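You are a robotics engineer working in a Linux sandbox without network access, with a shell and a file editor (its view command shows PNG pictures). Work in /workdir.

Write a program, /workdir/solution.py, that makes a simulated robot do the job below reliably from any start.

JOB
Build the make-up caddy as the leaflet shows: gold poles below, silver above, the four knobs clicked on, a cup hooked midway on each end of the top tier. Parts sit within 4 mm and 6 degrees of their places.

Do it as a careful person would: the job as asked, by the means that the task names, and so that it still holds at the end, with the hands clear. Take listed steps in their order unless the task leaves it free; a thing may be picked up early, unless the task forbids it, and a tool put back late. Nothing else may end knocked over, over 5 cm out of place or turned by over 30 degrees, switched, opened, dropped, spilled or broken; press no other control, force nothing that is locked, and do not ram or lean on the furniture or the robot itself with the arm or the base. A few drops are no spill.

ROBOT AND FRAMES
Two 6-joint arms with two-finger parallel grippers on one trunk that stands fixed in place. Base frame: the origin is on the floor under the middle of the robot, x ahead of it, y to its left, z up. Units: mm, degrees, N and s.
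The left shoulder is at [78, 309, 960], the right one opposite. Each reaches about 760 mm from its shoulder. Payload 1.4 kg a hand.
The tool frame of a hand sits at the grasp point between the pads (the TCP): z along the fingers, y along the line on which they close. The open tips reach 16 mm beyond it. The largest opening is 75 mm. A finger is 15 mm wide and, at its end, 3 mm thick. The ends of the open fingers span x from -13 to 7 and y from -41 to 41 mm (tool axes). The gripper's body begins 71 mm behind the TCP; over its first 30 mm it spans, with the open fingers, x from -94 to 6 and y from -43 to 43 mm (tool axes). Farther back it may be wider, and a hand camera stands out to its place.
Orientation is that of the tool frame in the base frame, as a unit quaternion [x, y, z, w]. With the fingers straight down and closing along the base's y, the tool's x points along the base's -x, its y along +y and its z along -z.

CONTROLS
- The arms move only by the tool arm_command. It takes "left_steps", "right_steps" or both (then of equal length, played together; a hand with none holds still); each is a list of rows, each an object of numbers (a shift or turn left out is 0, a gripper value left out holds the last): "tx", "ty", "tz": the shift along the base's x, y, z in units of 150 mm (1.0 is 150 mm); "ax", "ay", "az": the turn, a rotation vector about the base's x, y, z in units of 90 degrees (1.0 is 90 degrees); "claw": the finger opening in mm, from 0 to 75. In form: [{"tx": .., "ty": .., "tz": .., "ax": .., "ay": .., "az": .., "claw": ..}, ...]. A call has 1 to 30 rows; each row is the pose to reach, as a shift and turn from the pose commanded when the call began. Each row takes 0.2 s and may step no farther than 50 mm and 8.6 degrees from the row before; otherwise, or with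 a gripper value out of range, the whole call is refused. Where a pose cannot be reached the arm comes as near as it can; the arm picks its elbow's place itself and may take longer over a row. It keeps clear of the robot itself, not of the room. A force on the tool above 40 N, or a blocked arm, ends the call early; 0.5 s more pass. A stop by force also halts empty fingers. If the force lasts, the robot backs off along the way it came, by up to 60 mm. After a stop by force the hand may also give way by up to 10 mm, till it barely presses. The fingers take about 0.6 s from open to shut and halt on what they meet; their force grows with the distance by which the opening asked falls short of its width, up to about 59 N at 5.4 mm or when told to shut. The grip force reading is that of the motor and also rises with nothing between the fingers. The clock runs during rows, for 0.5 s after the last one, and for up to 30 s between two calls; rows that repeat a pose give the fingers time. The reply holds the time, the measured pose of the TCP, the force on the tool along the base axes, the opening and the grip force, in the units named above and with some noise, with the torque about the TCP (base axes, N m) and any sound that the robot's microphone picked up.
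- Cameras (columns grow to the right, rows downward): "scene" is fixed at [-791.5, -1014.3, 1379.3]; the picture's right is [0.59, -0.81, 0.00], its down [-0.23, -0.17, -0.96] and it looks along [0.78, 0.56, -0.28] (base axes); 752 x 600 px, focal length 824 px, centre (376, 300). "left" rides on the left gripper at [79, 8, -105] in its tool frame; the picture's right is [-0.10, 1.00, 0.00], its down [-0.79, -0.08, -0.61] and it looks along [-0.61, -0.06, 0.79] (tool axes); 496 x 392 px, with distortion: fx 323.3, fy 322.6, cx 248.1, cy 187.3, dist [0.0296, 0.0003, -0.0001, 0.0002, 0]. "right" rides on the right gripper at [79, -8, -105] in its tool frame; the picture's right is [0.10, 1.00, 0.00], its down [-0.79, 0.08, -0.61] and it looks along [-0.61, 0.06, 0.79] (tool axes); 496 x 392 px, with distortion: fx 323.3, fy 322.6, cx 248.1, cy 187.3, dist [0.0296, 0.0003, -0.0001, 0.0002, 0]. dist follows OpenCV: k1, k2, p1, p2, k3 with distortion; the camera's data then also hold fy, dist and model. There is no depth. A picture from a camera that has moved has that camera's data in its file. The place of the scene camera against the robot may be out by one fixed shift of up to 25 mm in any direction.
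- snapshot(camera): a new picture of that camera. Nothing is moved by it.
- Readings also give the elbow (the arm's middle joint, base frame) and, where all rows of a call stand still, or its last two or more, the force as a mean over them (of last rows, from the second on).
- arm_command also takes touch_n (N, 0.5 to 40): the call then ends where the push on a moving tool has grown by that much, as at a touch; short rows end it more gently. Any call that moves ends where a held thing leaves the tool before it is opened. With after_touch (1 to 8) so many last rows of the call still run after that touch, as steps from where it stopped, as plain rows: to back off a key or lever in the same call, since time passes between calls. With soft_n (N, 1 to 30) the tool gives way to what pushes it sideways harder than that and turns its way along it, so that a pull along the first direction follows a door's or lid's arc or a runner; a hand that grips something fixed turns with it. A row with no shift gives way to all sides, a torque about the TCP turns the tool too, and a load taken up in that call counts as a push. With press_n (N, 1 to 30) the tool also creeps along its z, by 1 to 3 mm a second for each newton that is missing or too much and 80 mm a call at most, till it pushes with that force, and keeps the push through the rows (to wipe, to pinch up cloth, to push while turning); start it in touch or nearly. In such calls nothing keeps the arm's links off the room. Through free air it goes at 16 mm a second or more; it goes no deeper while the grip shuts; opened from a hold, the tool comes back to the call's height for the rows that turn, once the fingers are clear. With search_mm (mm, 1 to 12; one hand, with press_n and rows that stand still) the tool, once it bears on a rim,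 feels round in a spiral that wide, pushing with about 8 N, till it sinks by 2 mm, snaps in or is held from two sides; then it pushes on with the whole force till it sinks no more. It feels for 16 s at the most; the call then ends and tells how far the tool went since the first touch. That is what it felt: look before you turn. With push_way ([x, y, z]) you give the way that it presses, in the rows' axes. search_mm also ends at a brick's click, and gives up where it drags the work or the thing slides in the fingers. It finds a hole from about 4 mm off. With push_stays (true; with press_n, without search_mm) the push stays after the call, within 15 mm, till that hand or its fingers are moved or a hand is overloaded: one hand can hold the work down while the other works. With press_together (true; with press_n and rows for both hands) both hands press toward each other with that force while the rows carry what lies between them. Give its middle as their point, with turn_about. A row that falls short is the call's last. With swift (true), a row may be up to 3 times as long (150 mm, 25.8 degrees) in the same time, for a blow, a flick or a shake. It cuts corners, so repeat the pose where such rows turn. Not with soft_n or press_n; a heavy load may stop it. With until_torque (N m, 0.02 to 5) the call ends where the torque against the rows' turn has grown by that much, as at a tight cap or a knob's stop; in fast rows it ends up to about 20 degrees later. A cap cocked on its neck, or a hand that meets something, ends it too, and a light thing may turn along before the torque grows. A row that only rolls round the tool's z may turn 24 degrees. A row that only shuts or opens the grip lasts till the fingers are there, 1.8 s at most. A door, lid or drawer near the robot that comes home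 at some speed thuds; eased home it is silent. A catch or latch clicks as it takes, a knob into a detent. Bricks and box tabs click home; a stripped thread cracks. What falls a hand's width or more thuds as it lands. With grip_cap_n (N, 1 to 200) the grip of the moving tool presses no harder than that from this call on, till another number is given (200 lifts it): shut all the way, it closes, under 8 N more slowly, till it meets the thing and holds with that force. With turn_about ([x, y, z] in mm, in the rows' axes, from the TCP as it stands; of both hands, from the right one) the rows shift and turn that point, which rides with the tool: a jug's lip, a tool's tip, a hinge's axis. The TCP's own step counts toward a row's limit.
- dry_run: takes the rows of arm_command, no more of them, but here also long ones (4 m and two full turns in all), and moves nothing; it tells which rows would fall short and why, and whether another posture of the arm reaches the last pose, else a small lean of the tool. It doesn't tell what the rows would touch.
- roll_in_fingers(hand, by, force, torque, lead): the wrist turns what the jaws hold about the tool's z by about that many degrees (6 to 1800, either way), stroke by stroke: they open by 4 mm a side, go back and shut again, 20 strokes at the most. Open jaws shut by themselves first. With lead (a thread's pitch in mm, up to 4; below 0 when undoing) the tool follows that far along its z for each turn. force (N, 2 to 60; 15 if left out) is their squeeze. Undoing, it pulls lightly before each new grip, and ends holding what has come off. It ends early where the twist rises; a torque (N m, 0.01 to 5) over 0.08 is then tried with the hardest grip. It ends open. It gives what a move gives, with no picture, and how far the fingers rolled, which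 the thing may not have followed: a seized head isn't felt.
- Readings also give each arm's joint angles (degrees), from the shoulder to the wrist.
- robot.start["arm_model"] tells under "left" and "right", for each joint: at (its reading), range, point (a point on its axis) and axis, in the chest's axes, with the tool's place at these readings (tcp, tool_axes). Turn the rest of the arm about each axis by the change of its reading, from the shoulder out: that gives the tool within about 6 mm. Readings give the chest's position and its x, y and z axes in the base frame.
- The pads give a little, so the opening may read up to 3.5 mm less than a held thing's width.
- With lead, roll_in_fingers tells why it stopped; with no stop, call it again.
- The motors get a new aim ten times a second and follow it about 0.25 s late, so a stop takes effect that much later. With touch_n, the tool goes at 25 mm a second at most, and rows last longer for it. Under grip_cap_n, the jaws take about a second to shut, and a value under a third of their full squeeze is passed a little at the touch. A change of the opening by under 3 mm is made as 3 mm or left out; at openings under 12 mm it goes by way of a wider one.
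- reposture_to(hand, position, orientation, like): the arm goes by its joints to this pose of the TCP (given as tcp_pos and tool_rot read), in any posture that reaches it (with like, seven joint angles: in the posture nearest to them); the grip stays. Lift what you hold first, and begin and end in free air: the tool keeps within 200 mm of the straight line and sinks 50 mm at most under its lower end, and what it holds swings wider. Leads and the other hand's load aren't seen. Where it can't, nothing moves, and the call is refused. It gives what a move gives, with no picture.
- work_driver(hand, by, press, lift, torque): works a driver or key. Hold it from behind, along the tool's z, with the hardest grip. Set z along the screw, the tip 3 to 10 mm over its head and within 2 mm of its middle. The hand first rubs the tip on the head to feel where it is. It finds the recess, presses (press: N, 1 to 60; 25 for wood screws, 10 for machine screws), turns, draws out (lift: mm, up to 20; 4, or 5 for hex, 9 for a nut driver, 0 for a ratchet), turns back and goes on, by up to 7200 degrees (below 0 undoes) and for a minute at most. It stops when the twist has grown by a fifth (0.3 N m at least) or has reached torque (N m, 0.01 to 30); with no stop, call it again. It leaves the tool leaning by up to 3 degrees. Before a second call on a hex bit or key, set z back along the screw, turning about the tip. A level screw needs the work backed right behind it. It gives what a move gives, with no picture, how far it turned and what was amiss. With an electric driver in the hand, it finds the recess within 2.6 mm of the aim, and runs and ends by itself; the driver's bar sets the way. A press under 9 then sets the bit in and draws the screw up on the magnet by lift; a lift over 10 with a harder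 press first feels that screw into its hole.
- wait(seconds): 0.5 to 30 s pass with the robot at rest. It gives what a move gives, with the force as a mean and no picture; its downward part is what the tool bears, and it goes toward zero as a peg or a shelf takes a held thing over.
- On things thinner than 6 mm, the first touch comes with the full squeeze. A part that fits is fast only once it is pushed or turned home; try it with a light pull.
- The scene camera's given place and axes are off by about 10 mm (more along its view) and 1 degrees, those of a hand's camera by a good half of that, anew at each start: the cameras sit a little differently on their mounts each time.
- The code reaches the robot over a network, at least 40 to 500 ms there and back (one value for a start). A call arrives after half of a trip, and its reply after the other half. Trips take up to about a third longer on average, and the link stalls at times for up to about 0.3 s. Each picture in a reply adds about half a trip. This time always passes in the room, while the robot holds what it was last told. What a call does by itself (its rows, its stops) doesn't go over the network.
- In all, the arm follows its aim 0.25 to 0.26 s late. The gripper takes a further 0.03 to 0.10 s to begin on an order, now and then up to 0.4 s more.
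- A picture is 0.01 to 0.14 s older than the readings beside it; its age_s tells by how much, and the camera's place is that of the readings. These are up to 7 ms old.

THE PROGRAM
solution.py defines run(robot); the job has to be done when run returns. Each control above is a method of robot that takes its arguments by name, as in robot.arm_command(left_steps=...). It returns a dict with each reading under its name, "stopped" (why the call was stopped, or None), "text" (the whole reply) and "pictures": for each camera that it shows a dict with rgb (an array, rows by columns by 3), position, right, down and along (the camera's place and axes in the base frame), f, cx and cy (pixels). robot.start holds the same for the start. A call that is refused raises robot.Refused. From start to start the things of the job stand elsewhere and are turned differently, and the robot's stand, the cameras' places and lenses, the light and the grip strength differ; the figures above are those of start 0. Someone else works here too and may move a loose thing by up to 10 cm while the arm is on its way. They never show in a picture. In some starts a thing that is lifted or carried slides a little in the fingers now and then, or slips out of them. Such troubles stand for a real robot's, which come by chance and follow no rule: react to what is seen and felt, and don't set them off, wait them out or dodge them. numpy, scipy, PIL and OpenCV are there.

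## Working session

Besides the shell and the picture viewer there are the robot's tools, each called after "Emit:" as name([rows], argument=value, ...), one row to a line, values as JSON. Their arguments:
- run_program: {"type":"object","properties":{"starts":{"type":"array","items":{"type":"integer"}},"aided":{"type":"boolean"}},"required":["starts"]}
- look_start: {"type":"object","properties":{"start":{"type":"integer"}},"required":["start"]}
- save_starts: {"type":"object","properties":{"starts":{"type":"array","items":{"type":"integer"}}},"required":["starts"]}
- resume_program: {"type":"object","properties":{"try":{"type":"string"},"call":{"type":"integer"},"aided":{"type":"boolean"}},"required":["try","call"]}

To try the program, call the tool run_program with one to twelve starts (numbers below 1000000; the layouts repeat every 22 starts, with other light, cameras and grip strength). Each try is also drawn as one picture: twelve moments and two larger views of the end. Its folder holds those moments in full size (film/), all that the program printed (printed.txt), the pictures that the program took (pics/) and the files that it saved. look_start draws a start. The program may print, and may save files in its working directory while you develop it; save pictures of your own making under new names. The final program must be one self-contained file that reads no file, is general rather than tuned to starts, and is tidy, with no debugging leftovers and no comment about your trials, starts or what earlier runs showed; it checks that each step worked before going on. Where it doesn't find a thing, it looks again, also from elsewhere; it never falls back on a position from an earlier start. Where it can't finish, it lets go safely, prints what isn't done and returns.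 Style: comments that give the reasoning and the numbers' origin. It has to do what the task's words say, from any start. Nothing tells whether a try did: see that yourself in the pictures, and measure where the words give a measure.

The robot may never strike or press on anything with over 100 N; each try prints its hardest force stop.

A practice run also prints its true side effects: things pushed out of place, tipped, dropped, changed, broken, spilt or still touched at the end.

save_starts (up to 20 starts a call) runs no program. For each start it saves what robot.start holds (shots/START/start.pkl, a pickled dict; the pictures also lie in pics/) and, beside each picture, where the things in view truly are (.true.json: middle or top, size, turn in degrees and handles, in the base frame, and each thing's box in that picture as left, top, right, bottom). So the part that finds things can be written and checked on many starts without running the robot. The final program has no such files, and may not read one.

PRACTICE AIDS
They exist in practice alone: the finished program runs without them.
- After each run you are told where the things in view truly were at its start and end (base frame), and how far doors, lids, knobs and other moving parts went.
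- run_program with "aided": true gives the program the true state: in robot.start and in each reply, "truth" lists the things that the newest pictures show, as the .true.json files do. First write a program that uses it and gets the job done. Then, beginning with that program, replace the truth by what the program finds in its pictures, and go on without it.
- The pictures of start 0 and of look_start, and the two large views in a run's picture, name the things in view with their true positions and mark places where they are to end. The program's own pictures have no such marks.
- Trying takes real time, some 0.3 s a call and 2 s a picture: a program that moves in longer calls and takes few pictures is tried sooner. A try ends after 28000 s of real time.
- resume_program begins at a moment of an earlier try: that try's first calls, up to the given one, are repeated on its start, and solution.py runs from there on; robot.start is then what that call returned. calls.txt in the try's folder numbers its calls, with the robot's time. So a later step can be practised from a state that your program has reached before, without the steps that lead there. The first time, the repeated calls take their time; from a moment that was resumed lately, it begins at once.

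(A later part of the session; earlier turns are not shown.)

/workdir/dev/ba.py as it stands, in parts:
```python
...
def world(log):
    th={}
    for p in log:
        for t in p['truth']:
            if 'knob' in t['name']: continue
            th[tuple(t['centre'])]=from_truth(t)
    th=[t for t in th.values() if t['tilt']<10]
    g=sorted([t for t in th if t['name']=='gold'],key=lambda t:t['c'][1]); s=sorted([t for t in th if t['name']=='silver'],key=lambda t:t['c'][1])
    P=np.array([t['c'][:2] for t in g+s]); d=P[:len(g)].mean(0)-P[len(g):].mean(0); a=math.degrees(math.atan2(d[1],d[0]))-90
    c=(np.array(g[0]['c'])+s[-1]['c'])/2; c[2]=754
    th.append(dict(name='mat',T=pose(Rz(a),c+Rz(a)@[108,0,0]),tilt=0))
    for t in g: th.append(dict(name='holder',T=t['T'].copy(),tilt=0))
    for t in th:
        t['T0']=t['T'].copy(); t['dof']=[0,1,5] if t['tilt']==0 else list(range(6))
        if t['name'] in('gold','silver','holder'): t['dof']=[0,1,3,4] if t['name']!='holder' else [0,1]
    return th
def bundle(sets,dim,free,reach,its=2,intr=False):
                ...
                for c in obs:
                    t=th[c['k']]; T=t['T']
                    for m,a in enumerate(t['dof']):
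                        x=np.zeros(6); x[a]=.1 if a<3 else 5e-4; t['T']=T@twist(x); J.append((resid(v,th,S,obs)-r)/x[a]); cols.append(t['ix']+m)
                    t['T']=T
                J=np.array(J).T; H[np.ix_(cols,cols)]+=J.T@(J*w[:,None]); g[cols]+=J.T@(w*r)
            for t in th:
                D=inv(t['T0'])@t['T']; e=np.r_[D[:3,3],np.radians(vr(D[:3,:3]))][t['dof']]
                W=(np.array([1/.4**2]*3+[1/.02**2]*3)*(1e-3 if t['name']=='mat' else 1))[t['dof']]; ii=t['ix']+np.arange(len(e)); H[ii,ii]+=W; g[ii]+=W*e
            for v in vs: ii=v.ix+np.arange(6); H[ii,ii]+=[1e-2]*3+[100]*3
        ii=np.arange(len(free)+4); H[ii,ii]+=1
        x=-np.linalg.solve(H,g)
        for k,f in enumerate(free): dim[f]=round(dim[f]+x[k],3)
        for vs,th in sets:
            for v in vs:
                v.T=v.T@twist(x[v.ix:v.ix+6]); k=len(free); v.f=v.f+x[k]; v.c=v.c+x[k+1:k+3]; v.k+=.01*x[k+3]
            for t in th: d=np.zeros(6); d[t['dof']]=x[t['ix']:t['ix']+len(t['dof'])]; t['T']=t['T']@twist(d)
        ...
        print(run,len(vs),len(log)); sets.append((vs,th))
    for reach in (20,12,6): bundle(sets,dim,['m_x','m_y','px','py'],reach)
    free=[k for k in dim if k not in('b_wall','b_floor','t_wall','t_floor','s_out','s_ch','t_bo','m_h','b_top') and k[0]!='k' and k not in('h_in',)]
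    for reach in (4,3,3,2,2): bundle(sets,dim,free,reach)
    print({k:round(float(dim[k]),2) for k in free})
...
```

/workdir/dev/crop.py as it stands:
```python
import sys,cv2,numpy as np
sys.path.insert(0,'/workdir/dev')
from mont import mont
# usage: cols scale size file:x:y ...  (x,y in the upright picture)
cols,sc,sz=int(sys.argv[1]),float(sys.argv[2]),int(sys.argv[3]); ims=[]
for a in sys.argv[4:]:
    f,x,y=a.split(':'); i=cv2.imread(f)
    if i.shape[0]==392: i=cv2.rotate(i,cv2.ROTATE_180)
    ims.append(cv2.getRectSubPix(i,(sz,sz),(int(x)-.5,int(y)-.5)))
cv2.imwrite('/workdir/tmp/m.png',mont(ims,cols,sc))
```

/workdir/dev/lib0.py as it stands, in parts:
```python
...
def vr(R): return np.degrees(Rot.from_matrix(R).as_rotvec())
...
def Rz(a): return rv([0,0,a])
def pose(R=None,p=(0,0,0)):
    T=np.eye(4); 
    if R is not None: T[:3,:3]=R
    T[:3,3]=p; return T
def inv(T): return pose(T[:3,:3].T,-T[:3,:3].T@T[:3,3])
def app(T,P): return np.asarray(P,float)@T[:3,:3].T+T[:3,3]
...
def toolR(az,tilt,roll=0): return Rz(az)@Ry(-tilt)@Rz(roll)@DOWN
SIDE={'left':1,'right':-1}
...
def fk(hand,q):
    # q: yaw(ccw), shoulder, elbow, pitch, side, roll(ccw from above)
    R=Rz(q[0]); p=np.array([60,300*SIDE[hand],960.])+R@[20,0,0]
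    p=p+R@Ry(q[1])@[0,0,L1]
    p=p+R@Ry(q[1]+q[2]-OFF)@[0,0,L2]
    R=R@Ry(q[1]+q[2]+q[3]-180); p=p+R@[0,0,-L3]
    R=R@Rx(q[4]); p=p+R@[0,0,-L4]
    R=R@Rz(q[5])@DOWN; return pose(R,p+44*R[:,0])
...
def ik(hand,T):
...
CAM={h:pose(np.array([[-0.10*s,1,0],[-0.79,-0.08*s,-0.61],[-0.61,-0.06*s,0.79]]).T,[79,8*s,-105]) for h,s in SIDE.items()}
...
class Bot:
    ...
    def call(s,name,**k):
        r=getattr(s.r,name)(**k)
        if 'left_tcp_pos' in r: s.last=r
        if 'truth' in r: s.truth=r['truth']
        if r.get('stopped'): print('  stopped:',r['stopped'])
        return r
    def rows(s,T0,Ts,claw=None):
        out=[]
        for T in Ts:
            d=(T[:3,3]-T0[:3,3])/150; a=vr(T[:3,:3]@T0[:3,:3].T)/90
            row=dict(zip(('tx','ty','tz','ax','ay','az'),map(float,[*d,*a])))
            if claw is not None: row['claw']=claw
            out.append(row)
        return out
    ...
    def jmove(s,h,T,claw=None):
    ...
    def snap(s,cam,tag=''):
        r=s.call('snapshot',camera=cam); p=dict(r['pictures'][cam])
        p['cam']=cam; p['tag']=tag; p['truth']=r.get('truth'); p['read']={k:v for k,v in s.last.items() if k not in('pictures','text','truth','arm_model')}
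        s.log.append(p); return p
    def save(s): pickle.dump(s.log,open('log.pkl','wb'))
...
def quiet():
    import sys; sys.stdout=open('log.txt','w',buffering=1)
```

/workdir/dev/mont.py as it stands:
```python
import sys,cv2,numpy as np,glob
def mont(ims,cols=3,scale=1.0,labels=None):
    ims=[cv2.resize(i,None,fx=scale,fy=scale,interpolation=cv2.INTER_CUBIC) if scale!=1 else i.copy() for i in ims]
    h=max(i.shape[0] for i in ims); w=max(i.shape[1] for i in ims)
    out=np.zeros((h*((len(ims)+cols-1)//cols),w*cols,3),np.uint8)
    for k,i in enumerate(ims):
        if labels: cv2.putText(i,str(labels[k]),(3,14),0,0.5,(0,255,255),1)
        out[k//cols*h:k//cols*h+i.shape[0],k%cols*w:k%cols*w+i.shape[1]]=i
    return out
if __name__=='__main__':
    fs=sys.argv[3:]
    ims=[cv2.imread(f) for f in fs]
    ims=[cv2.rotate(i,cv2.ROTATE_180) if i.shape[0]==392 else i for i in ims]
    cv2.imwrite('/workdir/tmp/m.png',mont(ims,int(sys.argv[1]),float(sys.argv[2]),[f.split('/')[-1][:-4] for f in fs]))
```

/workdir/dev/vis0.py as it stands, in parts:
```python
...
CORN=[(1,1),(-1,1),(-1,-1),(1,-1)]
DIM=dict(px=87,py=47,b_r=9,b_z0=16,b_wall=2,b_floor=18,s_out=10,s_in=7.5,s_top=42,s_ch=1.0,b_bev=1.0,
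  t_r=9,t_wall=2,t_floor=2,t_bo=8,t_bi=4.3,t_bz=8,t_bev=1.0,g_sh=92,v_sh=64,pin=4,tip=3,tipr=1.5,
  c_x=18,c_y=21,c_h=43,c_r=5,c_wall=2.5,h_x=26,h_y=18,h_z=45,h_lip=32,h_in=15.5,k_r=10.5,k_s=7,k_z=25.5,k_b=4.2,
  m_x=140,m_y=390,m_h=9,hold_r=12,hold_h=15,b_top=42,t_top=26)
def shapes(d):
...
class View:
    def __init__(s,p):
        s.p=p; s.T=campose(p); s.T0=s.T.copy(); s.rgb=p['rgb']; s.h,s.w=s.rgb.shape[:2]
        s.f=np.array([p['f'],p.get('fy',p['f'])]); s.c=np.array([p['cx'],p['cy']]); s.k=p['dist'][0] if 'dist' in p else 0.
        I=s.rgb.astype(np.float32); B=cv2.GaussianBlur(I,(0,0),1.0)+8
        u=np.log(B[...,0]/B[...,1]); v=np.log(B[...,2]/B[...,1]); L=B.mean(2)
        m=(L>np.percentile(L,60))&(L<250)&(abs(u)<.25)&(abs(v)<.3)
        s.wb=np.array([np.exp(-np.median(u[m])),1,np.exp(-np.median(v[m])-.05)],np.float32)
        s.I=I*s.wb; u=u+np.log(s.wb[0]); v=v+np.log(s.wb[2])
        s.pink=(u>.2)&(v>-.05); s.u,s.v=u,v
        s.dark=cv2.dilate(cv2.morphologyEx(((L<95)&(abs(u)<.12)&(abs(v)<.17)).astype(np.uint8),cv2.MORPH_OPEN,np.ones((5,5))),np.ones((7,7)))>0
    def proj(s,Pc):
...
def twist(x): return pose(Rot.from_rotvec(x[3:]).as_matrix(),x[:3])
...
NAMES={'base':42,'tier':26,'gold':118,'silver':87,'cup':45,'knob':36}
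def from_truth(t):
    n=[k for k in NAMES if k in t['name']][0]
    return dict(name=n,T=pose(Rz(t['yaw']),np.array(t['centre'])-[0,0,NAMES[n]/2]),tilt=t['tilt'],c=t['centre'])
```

View /workdir/tmp/m.png

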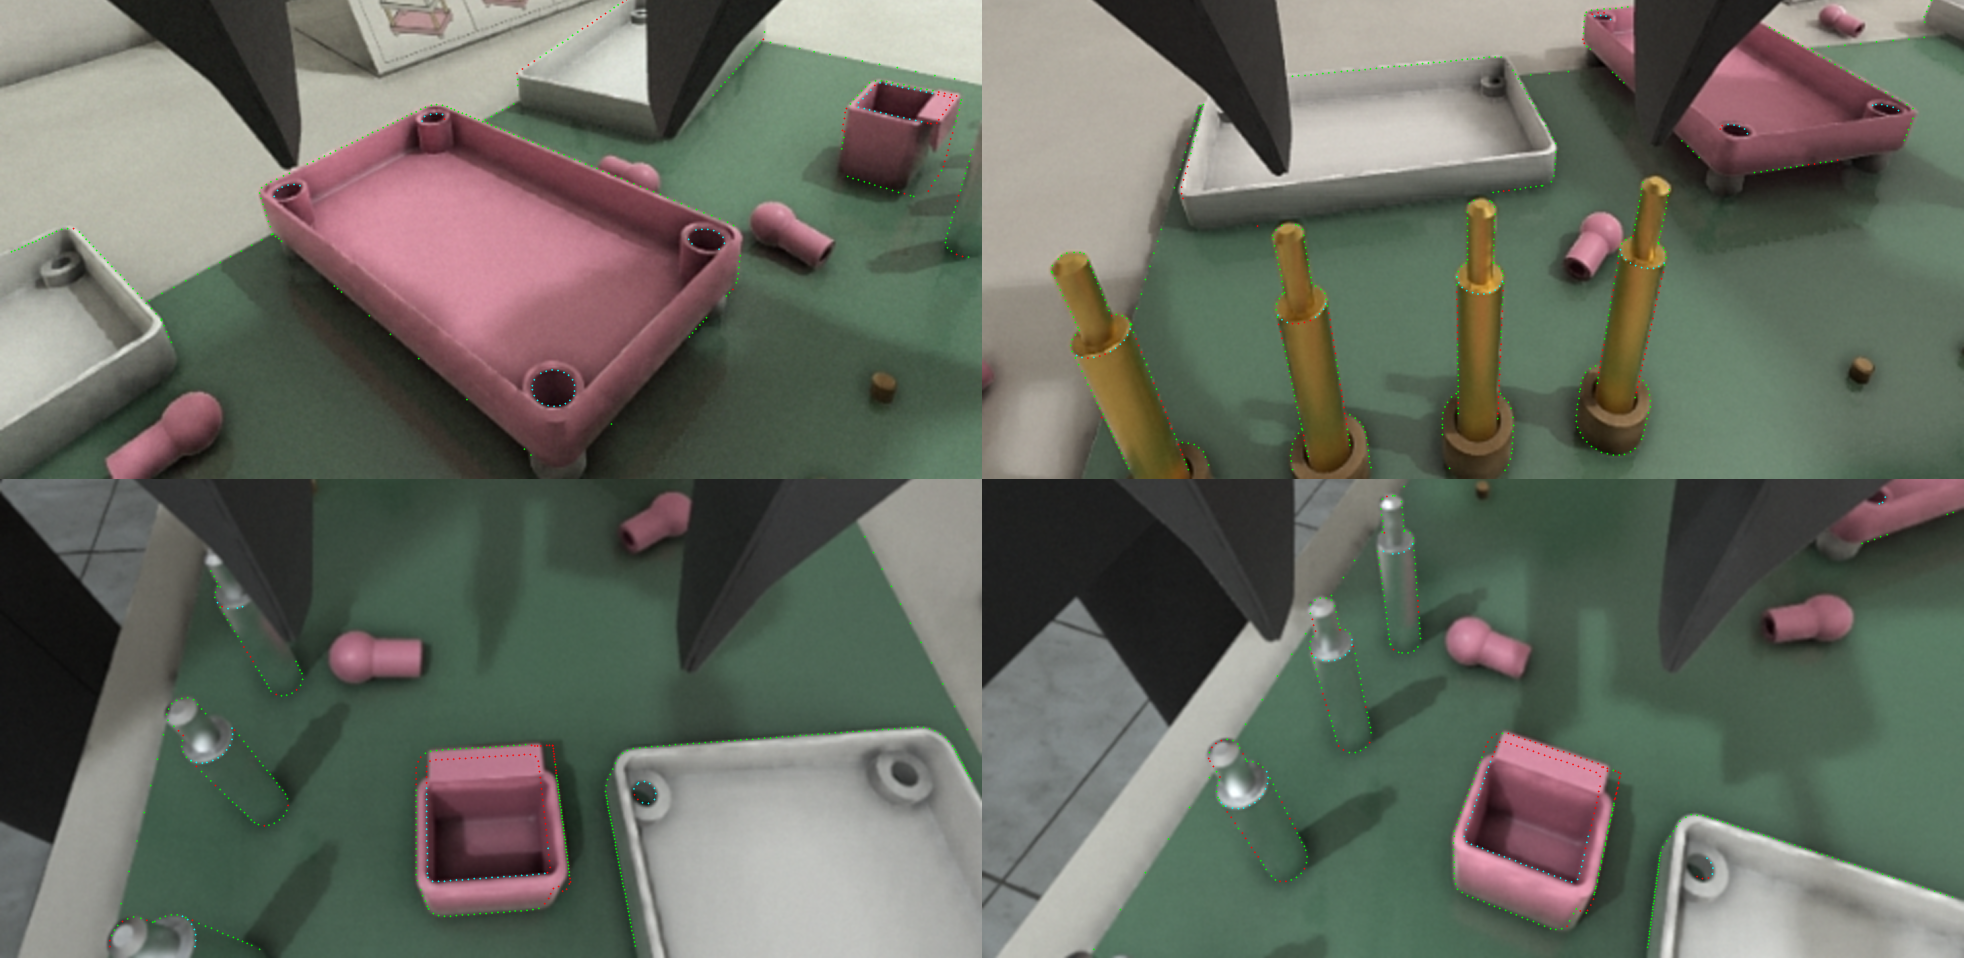

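```bash
cd /workdir/dev; python3 - <<'EOF'
import re
s=open('vis0.py').read()
s=s.replace("px=87,py=47,b_r=9,","px=88,py=48,b_r=8,").replace("s_in=7.5,s_top=42,s_ch=1.0,b_bev=1.0","s_in=7,s_top=41.5,s_ch=1.0,b_bev=2.0").replace("t_r=9,","t_r=8,").replace("t_bi=4.3,t_bz=8,t_bev=1.0,g_sh=92,v_sh=64,pin=4,tip=3","t_bi=4.0,t_bz=10,t_bev=2.0,g_sh=90,v_sh=65.5,pin=3.8,tip=2")
s=s.replace("c_x=18,c_y=21,c_h=43,c_r=5,c_wall=2.5,h_x=26,h_y=18,h_z=45,h_lip=32,h_in=15.5","c_x=17,c_y=22,c_h=43,c_r=5,c_wall=2.5,h_x=25,h_y=18,h_z=45,h_lip=32,h_in=14.5").replace("m_x=140,m_y=390,m_h=9,hold_r=12,hold_h=15","m_x=160,m_y=380,m_h=9,hold_r=12.5,hold_h=18")
s=s.replace("    return dict(name=n,T=pose(Rz(t['yaw']),np.array(t['centre'])-[0,0,NAMES[n]/2]),","    return dict(name=n,T=pose(Rz(t['yaw']),np.array(t['centre'])-[0,0,NAMES[n]/2])@(pose(Rz(90),[0,-4,0]) if n=='cup' else np.eye(4)),")
s=s.replace("((L<95)&(abs(u)<.12)&(abs(v)<.17))","((L<95)&(abs(u)<.12)&(abs(v)<.17)&(np.arange(s.h)[:,None]>130))")
open('vis0.py','w').write(s)
s=open('ba.py').read()
s=s.replace("[108,0,0]","[115,0,0]").replace("(1e-3 if t['name']=='mat' else 1)","(1e-2 if t['name'] in('mat','cup') else 1)").replace("for reach in (20,12,6)","for reach in (8,5)").replace("for reach in (4,3,3,2,2): bundle(sets,dim,free,reach)","for reach in (4,3,3,2): bundle(sets,dim,free,reach)\n    for reach in (2,2): bundle(sets,dim,free,reach,intr=True)\n    v=sets[0][0][0]; print(v.f,v.c,v.k)")
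open('ba.py','w').write(s)
EOF
export OMP_NUM_THREADS=1 OPENBLAS_NUM_THREADS=1; time python3 ba.py
cat > t3.py <<'EOF'
from ba import *
from scipy.optimize import least_squares
sets,dim=pickle.load(open('/workdir/tmp/ba.pkl','rb'))
for vs,th in sets:
  for h in SIDE:
    V=[v for v in vs if v.p['cam']==h]
    if len(V)<8: continue
    Q=[ik(h,v.T0@inv(CAM[h])) for v in V]
    def res(x,raw=False):
        out=[]
        for v,q in zip(V,Q):
            T=fk(h,q+x[:6])@CAM[h]@twist(np.r_[x[6:9],np.radians(x[9:12])]); D=v.T@inv(T); P=app(T,[0,-30,220])
            out.append(np.r_[app(D,P)-P,vr(D[:3,:3])*(1 if raw else 3)])
        return np.array(out) if raw else np.r_[np.ravel(out),x[:6]/2*.5,x[6:9]/4*.5,x[9:]/.5*.5]
    x=least_squares(res,np.zeros(12),loss='soft_l1').x
    print(vs[0].run,h,len(V),x[:6],x[6:9],x[9:],'rms',np.sqrt((res(x,1)**2).mean(0)))
EOF
python3 t3.py
```

```text
004_start0 22 24
004_start19 24 24
005_start2 11 13
005_start18 18 18
005_start9 13 13
005_start12 12 13
reach 8 n 48452 med 0.374
reach 5 n 48045 med 0.348
reach 4 n 47815 med 0.29
reach 3 n 47188 med 0.26
reach 3 n 47239 med 0.254
reach 2 n 46298 med 0.241
reach 2 n 46283 med 0.234
reach 2 n 46270 med 0.232
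[321.83 321.13] [247.73 187.05] 0.02715132653221432
{'px': 88.12, 'py': 47.83, 'b_r': 8.26, 'b_z0': 14.7, 's_in': 6.86, 's_top': 40.16, 'b_bev': 3.9, 't_r': 7.96, 't_bi': 3.87, 't_bz': 12.68, 't_bev': 3.26, 'g_sh': 88.96, 'v_sh': 65.3, 'pin': 3.8, 'tip': 2.35, 'tipr': 1.42, 'c_x': 17.03, 'c_y': 22.27, 'c_h': 42.04, 'c_r': 5.25, 'c_wall': 3.32, 'h_x': 25.15, 'h_y': 18.46, 'h_z': 44.5, 'h_lip': 24.9, 'm_x': 159.44, 'm_y': 379.46, 'hold_r': 12.75, 'hold_h': 17.89, 't_top': 25.33}
004_start0 left 12 [-0.24  0.17  0.14  0.54  0.49 -2.54] [-4.44 -4.97  1.2 ] [-0.24  0.09  0.43] rms [0.8  0.76 0.94 0.13 0.09 0.11]
004_start0 right 10 [-0.32  2.9  -3.25  4.53 -0.92  4.02] [-4.98  5.39  1.52] [0.35 0.07 0.  ] rms [0.92 1.19 1.56 0.11 0.14 0.15]
004_start19 left 12 [ 0.11  0.28  0.68 -1.08 -1.06  0.97] [-3.25 -6.01  3.72] [-1.09  0.12  0.14] rms [0.83 1.03 1.07 0.22 0.15 0.17]
004_start19 right 12 [ 0.95  0.38 -0.11  0.71 -3.36 -2.48] [-0.99 -2.78 -3.51] [-0.12  0.02  0.23] rms [0.44 0.9  0.85 0.09 0.16 0.09]
005_start2 right 9 [ 0.12 -2.03  4.81 -5.67 -0.61 -1.25] [  4.94   7.6  -13.  ] [-0.66 -0.07 -0.14] rms [0.83 0.61 0.74 0.16 0.35 0.17]
005_start18 left 9 [ 0.42 -1.31  3.13 -3.44 -0.88  0.08] [ -6.29   1.58 -13.  ] [ 0.3  -0.14  0.1 ] rms [0.67 0.56 1.13 0.24 0.17 0.14]
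005_start18 right 9 [ 0.07 -1.    3.6  -4.3   0.41 -2.19] [-1.29  2.66  7.28] [-0.73  0.33  0.49] rms [0.44 0.53 0.86 0.1  0.19 0.13]
005_start9 right 9 [ 0.18  0.64 -1.07  1.12 -0.01 -1.55] [-0.06 -4.41 -2.54] [-0.61 -0.29 -0.1 ] rms [0.96 0.72 0.59 0.1  0.22 0.14]
005_start12 right 8 [-0.77  3.85 -4.94  4.77  1.17  2.66] [-1.1  -5.97 -6.54] [ 0.54 -0.21 -0.29] rms [1.93 2.56 1.76 0.19 0.13 0.11]
real	2m24.400s
user	2m21.650s
sys	0m1.156s
```

```bash
cd /workdir
cat > solution.py <<'EOF'
import sys; sys.path.insert(0,'/workdir/dev')
from lib0 import *
SURVEY=[(250,470,990,-15,0),(270,280,990,10,0),(270,90,990,20,0),(420,80,990,25,20),(470,270,990,0,15),(450,450,990,-10,15),(400,430,990,65,5),(380,130,980,-55,5)]
def P(h,k):
    x,y,z,az,t=SURVEY[k]; s=SIDE[h]; return pose(toolR(-s*az,t),[x,s*y,z])
def both(b,Tl,Tr,claw=None):
    q={h:(ik(h,b.T(h)),ik(h,T)) for h,T in zip(SIDE,(Tl,Tr))}; n=1
    while True:
        Ts={h:[fk(h,a+(c-a)*i/n) for i in range(n+1)] for h,(a,c) in q.items()}
        if all(np.linalg.norm(A[:3,3]-B[:3,3])<48 and np.linalg.norm(vr(A[:3,:3]@B[:3,:3].T))<8.3 for t in Ts.values() for A,B in zip(t,t[1:])): break
        n+=1
    b.call('arm_command',**{h+'_steps':b.rows(t[0],t[1:]+t[-1:],claw) for h,t in Ts.items()})
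def run(robot):
    quiet(); t0=time.time(); b=Bot(robot)
    for kl,kr in zip([1,2,3,7,4,6,5,0],[0,5,6,4,7,3,2,1]):
        both(b,P('left',kl),P('right',kr))
        for h,k in (('left',kl),('right',kr)): b.snap(h,'survey%d'%k)
    b.snap('scene','scene')
    both(b,pose(toolR(25,40),[480,430,980]),pose(toolR(-25,40),[480,-430,980]))
    for w in (75,45,14,0):
        b.call('arm_command',left_steps=[{'claw':w}]*4,right_steps=[{'claw':w}]*4)
        for h in SIDE: b.snap(h,'finger%d'%w)
    h='right'; T=pose(toolR(33,40),[500,-30,950]); b.jmove(h,T); p0=b.T(h)[:3,3]; print('err',p0-T[:3,3])
    for ax in range(3):
        out=[]
        for d in [1,1,1,1,-1,-1,-1,-1,-1,-1,1,1]:
            v=Rz(33)[:,ax]*d/150; b.call('arm_command',right_steps=[dict(tx=v[0],ty=v[1],tz=v[2])]); out.append(Rz(-33)@(b.T(h)[:3,3]-p0))
        print(ax);print(np.array(out).T.round(1))
    b.save(); print(t0,time.time())
if __name__=='__main__':
    for k in range(8): print(ik('left',P('left',k)))
    print(ik('left',pose(toolR(25,40),[480,430,980])),ik('right',pose(toolR(33,40),[500,-30,950])))
EOF
python3 solution.py
```

```text
[ 37.96   4.94  97.16  77.89   0.   -22.96]
[ -6.23  -3.76 105.96  77.8    0.    -3.77]
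[-41.84  14.38  86.07  79.55   0.    21.84]
[-31.67  24.87  71.74  63.52   2.28   6.28]
[-4.19 27.61 67.13 70.3   1.08  4.05]
[ 21.05  29.53  64.22  71.52  -2.84 -10.68]
[ 16.35  21.22  76.31  81.72  -4.94 -81.32]
[-23.43  20.89  79.05  79.06   4.9   78.39]
[15.65 10.75 99.08 30.54  6.    7.19] [31.29 28.28 82.33 29.4   1.1   1.31]
```

Emit:
run_program(starts=[1,2,3,6,7,8,10,11,16,17], aided=true)

```text
start 1: the program ran to its end; ended at 75 s after 75 calls; force stops 0; side effects: none; picture: runs/006_start1/film.png
truly, at the start (base frame, mm): pink caddy base middle [498.0, -82.0, 775.0], turned -92.0 degrees; white caddy tier middle [587.0, 155.0, 767.0], turned 92.0 degrees; white caddy tier middle [529.0, -348.0, 767.0], turned -92.0 degrees; long gold pole middle [349.0, 268.0, 813.0], turned -92.0 degrees; short silver pole middle [327.0, -421.0, 797.0], turned -92.0 degrees; long gold pole middle [348.0, 216.0, 813.0], turned -92.0 degrees; short silver pole middle [328.0, -369.0, 797.0], turned -92.0 degrees; long gold pole middle [346.0, 164.0, 813.0], turned -92.0 degrees; short silver pole middle [330.0, -317.0, 797.0], turned -92.0 degrees; long gold pole middle [344.0, 112.0, 813.0], turned -92.0 degrees; short silver pole middle [332.0, -265.0, 797.0], turned -92.0 degrees; pink hanging cup middle [417.0, 64.0, 776.0], turned 140.0 degrees; pink hanging cup middle [415.0, -330.0, 776.0], turned 18.0 degrees; pink ball knob middle [685.0, -12.0, 755.0], turned 51.0 degrees; pink ball knob middle [456.0, 230.0, 764.0], turned 154.0 degrees; pink ball knob middle [620.0, -171.0, 758.0], turned 7.0 degrees
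truly, at the end (base frame, mm): pink caddy base middle [498.0, -82.0, 775.0], turned -92.0 degrees; white caddy tier middle [587.0, 155.0, 767.0], turned 92.0 degrees; white caddy tier middle [529.0, -348.0, 767.0], turned -92.0 degrees; long gold pole middle [349.0, 268.0, 813.0], turned -92.0 degrees; short silver pole middle [327.0, -421.0, 797.0], turned -92.0 degrees; long gold pole middle [348.0, 216.0, 813.0], turned -92.0 degrees; short silver pole middle [328.0, -369.0, 797.0], turned -92.0 degrees; long gold pole middle [346.0, 164.0, 813.0], turned -92.0 degrees; short silver pole middle [330.0, -317.0, 797.0], turned -92.0 degrees; long gold pole middle [344.0, 112.0, 813.0], turned -92.0 degrees; short silver pole middle [332.0, -265.0, 797.0], turned -92.0 degrees; pink hanging cup middle [417.0, 64.0, 776.0], turned 140.0 degrees; pink hanging cup middle [415.0, -330.0, 776.0], turned 18.0 degrees; pink ball knob middle [685.0, -12.0, 755.0], turned 51.0 degrees; pink ball knob middle [456.0, 230.0, 764.0], turned 154.0 degrees; pink ball knob middle [620.0, -171.0, 758.0], turned 7.0 degrees

start 2: the program ran to its end; ended at 70 s after 75 calls; force stops 0; side effects: none; picture: runs/006_start2/film.png
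truly, at the start (base frame, mm): pink caddy base middle [507.0, 22.0, 771.0], turned -179.0 degrees; white caddy tier middle [500.0, 259.0, 767.0], turned -91.0 degrees; white caddy tier middle [532.0, -325.0, 767.0], turned 89.0 degrees; short silver pole middle [289.0, -347.0, 797.0], turned -91.0 degrees; long gold pole middle [301.0, 291.0, 813.0], turned -91.0 degrees; short silver pole middle [290.0, -295.0, 797.0], turned -91.0 degrees; long gold pole middle [300.0, 239.0, 813.0], turned -91.0 degrees; short silver pole middle [291.0, -243.0, 797.0], turned -91.0 degrees; long gold pole middle [299.0, 187.0, 813.0], turned -91.0 degrees; short silver pole middle [292.0, -191.0, 797.0], turned -91.0 degrees; pink hanging cup middle [214.0, 240.0, 764.0], turned 71.0 degrees; pink hanging cup middle [355.0, -349.0, 776.0], turned 75.0 degrees; pink ball knob middle [364.0, 441.0, 755.0], turned -87.0 degrees; pink ball knob middle [382.0, 161.0, 764.0], turned 132.0 degrees; pink ball knob middle [607.0, -159.0, 755.0], turned 113.0 degrees; pink ball knob middle [360.0, -106.0, 764.0], turned 137.0 degrees
truly, at the end (base frame, mm): pink caddy base middle [507.0, 22.0, 771.0], turned -179.0 degrees; white caddy tier middle [500.0, 259.0, 767.0], turned -91.0 degrees; white caddy tier middle [532.0, -325.0, 767.0], turned 89.0 degrees; long gold pole middle [302.0, 343.0, 813.0], turned -91.0 degrees; short silver pole middle [289.0, -347.0, 797.0], turned -91.0 degrees; long gold pole middle [301.0, 291.0, 813.0], turned -91.0 degrees; short silver pole middle [290.0, -295.0, 797.0], turned -91.0 degrees; long gold pole middle [300.0, 239.0, 813.0], turned -91.0 degrees; short silver pole middle [291.0, -243.0, 797.0], turned -91.0 degrees; long gold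 pole middle [299.0, 187.0, 813.0], turned -91.0 degrees; short silver pole middle [292.0, -191.0, 797.0], turned -91.0 degrees; pink hanging cup middle [214.0, 240.0, 764.0], turned 71.0 degrees; pink hanging cup middle [355.0, -349.0, 776.0], turned 75.0 degrees; pink ball knob middle [364.0, 441.0, 755.0], turned -87.0 degrees; pink ball knob middle [382.0, 161.0, 764.0], turned 132.0 degrees; pink ball knob middle [607.0, -159.0, 755.0], turned 113.0 degrees

start 3: the program ran to its end; ended at 68 s after 75 calls; force stops 0; side effects: none; picture: runs/006_start3/film.png
truly, at the start (base frame, mm): pink caddy base middle [505.0, 47.0, 775.0], turned 104.0 degrees; white caddy tier middle [662.0, 255.0, 766.0], turned -167.0 degrees; white caddy tier middle [620.0, -190.0, 767.0], turned -81.0 degrees; long gold pole middle [373.0, 395.0, 813.0], turned -87.0 degrees; short silver pole middle [407.0, -294.0, 797.0], turned -87.0 degrees; long gold pole middle [375.0, 343.0, 813.0], turned -87.0 degrees; short silver pole middle [405.0, -242.0, 797.0], turned -87.0 degrees; long gold pole middle [378.0, 292.0, 813.0], turned -87.0 degrees; short silver pole middle [402.0, -190.0, 797.0], turned -87.0 degrees; long gold pole middle [380.0, 240.0, 813.0], turned -87.0 degrees; short silver pole middle [399.0, -138.0, 797.0], turned -87.0 degrees; pink hanging cup middle [632.0, 132.0, 776.0], turned 61.0 degrees; pink hanging cup middle [458.0, -168.0, 776.0], turned 116.0 degrees; pink ball knob middle [409.0, 448.0, 754.0], turned 108.0 degrees; pink ball knob middle [452.0, 307.0, 764.0], turned -32.0 degrees; pink ball knob middle [382.0, -20.0, 764.0], turned -148.0 degrees
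truly, at the end (base frame, mm): pink caddy base middle [505.0, 47.0, 775.0], turned 104.0 degrees; white caddy tier middle [662.0, 255.0, 766.0], turned -167.0 degrees; white caddy tier middle [620.0, -190.0, 767.0], turned -81.0 degrees; long gold pole middle [373.0, 395.0, 813.0], turned -87.0 degrees; short silver pole middle [407.0, -294.0, 797.0], turned -87.0 degrees; long gold pole middle [375.0, 343.0, 813.0], turned -87.0 degrees; short silver pole middle [405.0, -242.0, 797.0], turned -87.0 degrees; long gold pole middle [378.0, 292.0, 813.0], turned -87.0 degrees; short silver pole middle [402.0, -190.0, 797.0], turned -87.0 degrees; long gold pole middle [380.0, 240.0, 813.0], turned -87.0 degrees; short silver pole middle [399.0, -138.0, 797.0], turned -87.0 degrees; pink hanging cup middle [632.0, 132.0, 776.0], turned 61.0 degrees; pink hanging cup middle [458.0, -168.0, 776.0], turned 116.0 degrees; pink ball knob middle [409.0, 448.0, 754.0], turned 108.0 degrees; pink ball knob middle [452.0, 307.0, 764.0], turned -32.0 degrees; pink ball knob middle [382.0, -20.0, 764.0], turned -148.0 degrees

start 6: the program ran to its end; ended at 82 s after 75 calls; force stops 0; side effects: none; picture: runs/006_start6/film.png
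truly, at the start (base frame, mm): pink caddy base middle [508.0, 46.0, 775.0], turned -3.0 degrees; white caddy tier middle [624.0, 229.0, 766.0], turned -157.0 degrees; white caddy tier middle [531.0, -303.0, 767.0], turned -91.0 degrees; long gold pole middle [343.0, 311.0, 813.0], turned -91.0 degrees; short silver pole middle [329.0, -379.0, 797.0], turned -91.0 degrees; long gold pole middle [342.0, 259.0, 813.0], turned -91.0 degrees; short silver pole middle [330.0, -327.0, 797.0], turned -91.0 degrees; long gold pole middle [341.0, 207.0, 813.0], turned -91.0 degrees; short silver pole middle [331.0, -275.0, 797.0], turned -91.0 degrees; long gold pole middle [340.0, 155.0, 813.0], turned -91.0 degrees; short silver pole middle [332.0, -223.0, 797.0], turned -91.0 degrees; pink hanging cup middle [408.0, 195.0, 776.0], turned -63.0 degrees; pink hanging cup middle [411.0, -296.0, 776.0], turned -1.0 degrees; pink ball knob middle [463.0, 273.0, 764.0], turned 123.0 degrees; pink ball knob middle [342.0, 118.0, 764.0], turned 51.0 degrees; pink ball knob middle [677.0, -65.0, 754.0], turned -166.0 degrees
truly, at the end (base frame, mm): pink caddy base middle [508.0, 46.0, 775.0], turned -3.0 degrees; white caddy tier middle [624.0, 229.0, 766.0], turned -157.0 degrees; white caddy tier middle [531.0, -303.0, 767.0], turned -91.0 degrees; long gold pole middle [343.0, 311.0, 813.0], turned -91.0 degrees; short silver pole middle [329.0, -379.0, 797.0], turned -91.0 degrees; long gold pole middle [342.0, 259.0, 813.0], turned -91.0 degrees; short silver pole middle [330.0, -327.0, 797.0], turned -91.0 degrees; long gold pole middle [341.0, 207.0, 813.0], turned -91.0 degrees; short silver pole middle [331.0, -275.0, 797.0], turned -91.0 degrees; long gold pole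 middle [340.0, 155.0, 813.0], turned -91.0 degrees; short silver pole middle [332.0, -223.0, 797.0], turned -91.0 degrees; pink hanging cup middle [408.0, 195.0, 776.0], turned -63.0 degrees; pink hanging cup middle [411.0, -296.0, 776.0], turned -1.0 degrees; pink ball knob middle [463.0, 273.0, 764.0], turned 123.0 degrees; pink ball knob middle [342.0, 118.0, 764.0], turned 51.0 degrees; pink ball knob middle [677.0, -65.0, 754.0], turned -166.0 degrees

start 7: the program ran to its end; ended at 60 s after 75 calls; force stops 0; side effects: none; picture: runs/006_start7/film.png
truly, at the start (base frame, mm): pink caddy base middle [505.0, -156.0, 775.0], turned 27.0 degrees; white caddy tier middle [567.0, 123.0, 766.0], turned 16.0 degrees; white caddy tier middle [509.0, -499.0, 767.0], turned -79.0 degrees; long gold pole middle [282.0, 203.0, 813.0], turned -89.0 degrees; short silver pole middle [295.0, -487.0, 797.0], turned -89.0 degrees; long gold pole middle [283.0, 151.0, 813.0], turned -89.0 degrees; short silver pole middle [294.0, -435.0, 797.0], turned -89.0 degrees; long gold pole middle [284.0, 99.0, 813.0], turned -89.0 degrees; short silver pole middle [293.0, -383.0, 797.0], turned -89.0 degrees; long gold pole middle [285.0, 47.0, 813.0], turned -89.0 degrees; short silver pole middle [292.0, -331.0, 797.0], turned -89.0 degrees; pink hanging cup middle [339.0, 131.0, 776.0], turned 36.0 degrees; pink hanging cup middle [342.0, -440.0, 776.0], turned 155.0 degrees; pink ball knob middle [350.0, 272.0, 755.0], turned -12.0 degrees; pink ball knob middle [389.0, 192.0, 764.0], turned 132.0 degrees; pink ball knob middle [236.0, -263.0, 758.0], turned -126.0 degrees
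truly, at the end (base frame, mm): pink caddy base middle [505.0, -156.0, 775.0], turned 27.0 degrees; white caddy tier middle [567.0, 123.0, 766.0], turned 16.0 degrees; white caddy tier middle [509.0, -499.0, 767.0], turned -79.0 degrees; long gold pole middle [282.0, 203.0, 813.0], turned -89.0 degrees; short silver pole middle [295.0, -487.0, 797.0], turned -89.0 degrees; long gold pole middle [283.0, 151.0, 813.0], turned -89.0 degrees; short silver pole middle [294.0, -435.0, 797.0], turned -89.0 degrees; long gold pole middle [284.0, 99.0, 813.0], turned -89.0 degrees; short silver pole middle [293.0, -383.0, 797.0], turned -89.0 degrees; long gold pole middle [285.0, 47.0, 813.0], turned -89.0 degrees; short silver pole middle [292.0, -331.0, 797.0], turned -89.0 degrees; pink hanging cup middle [339.0, 131.0, 776.0], turned 36.0 degrees; pink hanging cup middle [342.0, -440.0, 776.0], turned 155.0 degrees; pink ball knob middle [389.0, 192.0, 764.0], turned 132.0 degrees; pink ball knob middle [236.0, -263.0, 758.0], turned -126.0 degrees; pink ball knob middle [271.0, -286.0, 764.0], turned 117.0 degrees

start 8: the program ran to its end; ended at 60 s after 75 calls; force stops 0; side effects: none; picture: runs/006_start8/film.png
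truly, at the start (base frame, mm): pink caddy base middle [621.0, -58.0, 775.0], turned -9.0 degrees; white caddy tier middle [759.0, 192.0, 767.0], turned 152.0 degrees; white caddy tier middle [699.0, -309.0, 767.0], turned -72.0 degrees; long gold pole middle [475.0, 316.0, 813.0], turned -89.0 degrees; short silver pole middle [484.0, -374.0, 797.0], turned -89.0 degrees; long gold pole middle [476.0, 264.0, 813.0], turned -89.0 degrees; short silver pole middle [483.0, -322.0, 797.0], turned -89.0 degrees; long gold pole middle [476.0, 212.0, 813.0], turned -89.0 degrees; short silver pole middle [482.0, -270.0, 797.0], turned -89.0 degrees; long gold pole middle [477.0, 160.0, 813.0], turned -89.0 degrees; short silver pole middle [482.0, -218.0, 797.0], turned -89.0 degrees; pink hanging cup middle [554.0, 305.0, 776.0], turned 107.0 degrees; pink hanging cup middle [558.0, -260.0, 776.0], turned -59.0 degrees; pink ball knob middle [589.0, 179.0, 764.0], turned -29.0 degrees; pink ball knob middle [435.0, 223.0, 764.0], turned -68.0 degrees; pink ball knob middle [508.0, -166.0, 764.0], turned 164.0 degrees
truly, at the end (base frame, mm): pink caddy base middle [621.0, -58.0, 775.0], turned -9.0 degrees; white caddy tier middle [759.0, 192.0, 767.0], turned 152.0 degrees; white caddy tier middle [699.0, -309.0, 767.0], turned -72.0 degrees; long gold pole middle [475.0, 316.0, 813.0], turned -89.0 degrees; short silver pole middle [484.0, -374.0, 797.0], turned -89.0 degrees; long gold pole middle [476.0, 264.0, 813.0], turned -89.0 degrees; short silver pole middle [483.0, -322.0, 797.0], turned -89.0 degrees; long gold pole middle [476.0, 212.0, 813.0], turned -89.0 degrees; short silver pole middle [482.0, -270.0, 797.0], turned -89.0 degrees; long gold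 pole middle [477.0, 160.0, 813.0], turned -89.0 degrees; short silver pole middle [482.0, -218.0, 797.0], turned -89.0 degrees; pink hanging cup middle [554.0, 305.0, 776.0], turned 107.0 degrees; pink hanging cup middle [558.0, -260.0, 776.0], turned -59.0 degrees; pink ball knob middle [589.0, 179.0, 764.0], turned -29.0 degrees; pink ball knob middle [435.0, 223.0, 764.0], turned -68.0 degrees; pink ball knob middle [508.0, -166.0, 764.0], turned 164.0 degrees

start 10: the program ran to its end; ended at 72 s after 75 calls; force stops 0; side effects: none; picture: runs/006_start10/film.png
truly, at the start (base frame, mm): pink caddy base middle [478.0, -123.0, 775.0], turned -111.0 degrees; white caddy tier middle [603.0, 118.0, 767.0], turned -21.0 degrees; white caddy tier middle [551.0, -379.0, 767.0], turned -92.0 degrees; long gold pole middle [374.0, 237.0, 813.0], turned -92.0 degrees; short silver pole middle [349.0, -452.0, 797.0], turned -92.0 degrees; long gold pole middle [372.0, 186.0, 813.0], turned -92.0 degrees; short silver pole middle [351.0, -400.0, 797.0], turned -92.0 degrees; long gold pole middle [370.0, 134.0, 813.0], turned -92.0 degrees; short silver pole middle [352.0, -348.0, 797.0], turned -92.0 degrees; long gold pole middle [368.0, 82.0, 813.0], turned -92.0 degrees; short silver pole middle [354.0, -296.0, 797.0], turned -92.0 degrees; pink hanging cup middle [311.0, 136.0, 773.0], turned 169.0 degrees; pink hanging cup middle [406.0, -375.0, 776.0], turned -14.0 degrees; pink ball knob middle [336.0, -94.0, 764.0], turned 138.0 degrees; pink ball knob middle [442.0, 99.0, 764.0], turned -113.0 degrees; pink ball knob middle [452.0, -284.0, 764.0], turned 119.0 degrees
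truly, at the end (base frame, mm): pink caddy base middle [478.0, -123.0, 775.0], turned -111.0 degrees; white caddy tier middle [603.0, 118.0, 767.0], turned -21.0 degrees; white caddy tier middle [551.0, -379.0, 767.0], turned -92.0 degrees; long gold pole middle [374.0, 237.0, 813.0], turned -92.0 degrees; short silver pole middle [349.0, -452.0, 797.0], turned -92.0 degrees; long gold pole middle [372.0, 186.0, 813.0], turned -92.0 degrees; short silver pole middle [351.0, -400.0, 797.0], turned -92.0 degrees; long gold pole middle [370.0, 134.0, 813.0], turned -92.0 degrees; short silver pole middle [352.0, -348.0, 797.0], turned -92.0 degrees; long gold pole middle [368.0, 82.0, 813.0], turned -92.0 degrees; short silver pole middle [354.0, -296.0, 797.0], turned -92.0 degrees; pink hanging cup middle [311.0, 136.0, 773.0], turned 169.0 degrees; pink hanging cup middle [406.0, -375.0, 776.0], turned -14.0 degrees; pink ball knob middle [336.0, -94.0, 764.0], turned 138.0 degrees; pink ball knob middle [442.0, 99.0, 764.0], turned -113.0 degrees; pink ball knob middle [452.0, -284.0, 764.0], turned 119.0 degrees

start 11: the program ran to its end; ended at 93 s after 75 calls; force stops 0; side effects: none; picture: runs/006_start11/film.png
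truly, at the start (base frame, mm): pink caddy base middle [598.0, -116.0, 775.0], turned -113.0 degrees; white caddy tier middle [695.0, 195.0, 767.0], turned 9.0 degrees; white caddy tier middle [658.0, -387.0, 767.0], turned -91.0 degrees; long gold pole middle [472.0, 228.0, 813.0], turned -91.0 degrees; short silver pole middle [456.0, -462.0, 797.0], turned -91.0 degrees; long gold pole middle [471.0, 176.0, 813.0], turned -91.0 degrees; short silver pole middle [457.0, -410.0, 797.0], turned -91.0 degrees; long gold pole middle [469.0, 124.0, 813.0], turned -91.0 degrees; short silver pole middle [458.0, -358.0, 797.0], turned -91.0 degrees; long gold pole middle [468.0, 72.0, 813.0], turned -91.0 degrees; short silver pole middle [459.0, -306.0, 797.0], turned -91.0 degrees; pink hanging cup middle [538.0, 156.0, 776.0], turned 142.0 degrees; pink hanging cup middle [510.0, -409.0, 776.0], turned -36.0 degrees; pink ball knob middle [661.0, 32.0, 764.0], turned 16.0 degrees; pink ball knob middle [521.0, 69.0, 764.0], turned 122.0 degrees; pink ball knob middle [441.0, -215.0, 764.0], turned -145.0 degrees
truly, at the end (base frame, mm): pink caddy base middle [598.0, -116.0, 775.0], turned -113.0 degrees; white caddy tier middle [695.0, 195.0, 767.0], turned 9.0 degrees; white caddy tier middle [658.0, -387.0, 767.0], turned -91.0 degrees; long gold pole middle [472.0, 228.0, 813.0], turned -91.0 degrees; short silver pole middle [456.0, -462.0, 797.0], turned -91.0 degrees; long gold pole middle [471.0, 176.0, 813.0], turned -91.0 degrees; short silver pole middle [457.0, -410.0, 797.0], turned -91.0 degrees; long gold pole middle [469.0, 124.0, 813.0], turned -91.0 degrees; short silver pole middle [458.0, -358.0, 797.0], turned -91.0 degrees; long gold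 pole middle [468.0, 72.0, 813.0], turned -91.0 degrees; short silver pole middle [459.0, -306.0, 797.0], turned -91.0 degrees; pink hanging cup middle [538.0, 156.0, 776.0], turned 142.0 degrees; pink hanging cup middle [510.0, -409.0, 776.0], turned -36.0 degrees; pink ball knob middle [661.0, 32.0, 764.0], turned 16.0 degrees; pink ball knob middle [521.0, 69.0, 764.0], turned 122.0 degrees; pink ball knob middle [441.0, -215.0, 764.0], turned -145.0 degrees

start 16: the program ran to its end; ended at 66 s after 75 calls; force stops 0; side effects: none; picture: runs/006_start16/film.png
truly, at the start (base frame, mm): pink caddy base middle [462.0, -132.0, 775.0], turned 77.0 degrees; white caddy tier middle [569.0, 142.0, 767.0], turned -83.0 degrees; white caddy tier middle [552.0, -405.0, 767.0], turned -81.0 degrees; long gold pole middle [352.0, 243.0, 813.0], turned -92.0 degrees; short silver pole middle [326.0, -446.0, 797.0], turned -92.0 degrees; long gold pole middle [350.0, 191.0, 813.0], turned -92.0 degrees; short silver pole middle [328.0, -394.0, 797.0], turned -92.0 degrees; long gold pole middle [348.0, 139.0, 813.0], turned -92.0 degrees; short silver pole middle [330.0, -342.0, 797.0], turned -92.0 degrees; long gold pole middle [346.0, 87.0, 813.0], turned -92.0 degrees; short silver pole middle [332.0, -290.0, 797.0], turned -92.0 degrees; pink hanging cup middle [426.0, 196.0, 776.0], turned -72.0 degrees; pink hanging cup middle [422.0, -363.0, 776.0], turned -169.0 degrees; pink ball knob middle [714.0, 8.0, 755.0], turned -120.0 degrees; pink ball knob middle [263.0, 132.0, 755.0], turned 47.0 degrees; pink ball knob middle [425.0, -300.0, 764.0], turned 91.0 degrees
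truly, at the end (base frame, mm): pink caddy base middle [462.0, -132.0, 775.0], turned 77.0 degrees; white caddy tier middle [569.0, 142.0, 767.0], turned -83.0 degrees; white caddy tier middle [552.0, -405.0, 767.0], turned -81.0 degrees; long gold pole middle [352.0, 243.0, 813.0], turned -92.0 degrees; short silver pole middle [326.0, -446.0, 797.0], turned -92.0 degrees; long gold pole middle [350.0, 191.0, 813.0], turned -92.0 degrees; short silver pole middle [328.0, -394.0, 797.0], turned -92.0 degrees; long gold pole middle [348.0, 139.0, 813.0], turned -92.0 degrees; short silver pole middle [330.0, -342.0, 797.0], turned -92.0 degrees; long gold pole middle [346.0, 87.0, 813.0], turned -92.0 degrees; short silver pole middle [332.0, -290.0, 797.0], turned -92.0 degrees; pink hanging cup middle [426.0, 196.0, 776.0], turned -72.0 degrees; pink hanging cup middle [422.0, -363.0, 776.0], turned -169.0 degrees; pink ball knob middle [714.0, 8.0, 755.0], turned -120.0 degrees; pink ball knob middle [263.0, 132.0, 755.0], turned 47.0 degrees; pink ball knob middle [425.0, -300.0, 764.0], turned 91.0 degrees

start 17: the program ran to its end; ended at 89 s after 75 calls; force stops 0; side effects: none; picture: runs/006_start17/film.png
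truly, at the start (base frame, mm): pink caddy base middle [620.0, -15.0, 775.0], turned -54.0 degrees; white caddy tier middle [752.0, 228.0, 767.0], turned 47.0 degrees; white caddy tier middle [666.0, -274.0, 767.0], turned 79.0 degrees; long gold pole middle [490.0, 300.0, 813.0], turned -92.0 degrees; short silver pole middle [467.0, -390.0, 797.0], turned -92.0 degrees; long gold pole middle [488.0, 248.0, 813.0], turned -92.0 degrees; short silver pole middle [468.0, -338.0, 797.0], turned -92.0 degrees; long gold pole middle [487.0, 196.0, 813.0], turned -92.0 degrees; short silver pole middle [470.0, -286.0, 797.0], turned -92.0 degrees; long gold pole middle [485.0, 144.0, 813.0], turned -92.0 degrees; short silver pole middle [472.0, -234.0, 797.0], turned -92.0 degrees; pink hanging cup middle [550.0, 251.0, 776.0], turned 84.0 degrees; pink hanging cup middle [545.0, -356.0, 776.0], turned 176.0 degrees; pink ball knob middle [419.0, 168.0, 755.0], turned -106.0 degrees; pink ball knob middle [549.0, -253.0, 764.0], turned -50.0 degrees; pink ball knob middle [440.0, -142.0, 764.0], turned 117.0 degrees
truly, at the end (base frame, mm): pink caddy base middle [620.0, -15.0, 775.0], turned -54.0 degrees; white caddy tier middle [752.0, 228.0, 767.0], turned 47.0 degrees; white caddy tier middle [666.0, -274.0, 767.0], turned 79.0 degrees; long gold pole middle [490.0, 300.0, 813.0], turned -92.0 degrees; short silver pole middle [467.0, -390.0, 797.0], turned -92.0 degrees; long gold pole middle [488.0, 248.0, 813.0], turned -92.0 degrees; short silver pole middle [468.0, -338.0, 797.0], turned -92.0 degrees; long gold pole middle [487.0, 196.0, 813.0], turned -92.0 degrees; short silver pole middle [470.0, -286.0, 797.0], turned -92.0 degrees; long gold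 pole middle [485.0, 144.0, 813.0], turned -92.0 degrees; short silver pole middle [472.0, -234.0, 797.0], turned -92.0 degrees; pink hanging cup middle [550.0, 251.0, 776.0], turned 84.0 degrees; pink hanging cup middle [545.0, -356.0, 776.0], turned 176.0 degrees; pink ball knob middle [589.0, 129.0, 764.0], turned 165.0 degrees; pink ball knob middle [419.0, 168.0, 755.0], turned -106.0 degrees; pink ball knob middle [549.0, -253.0, 764.0], turned -50.0 degrees
```

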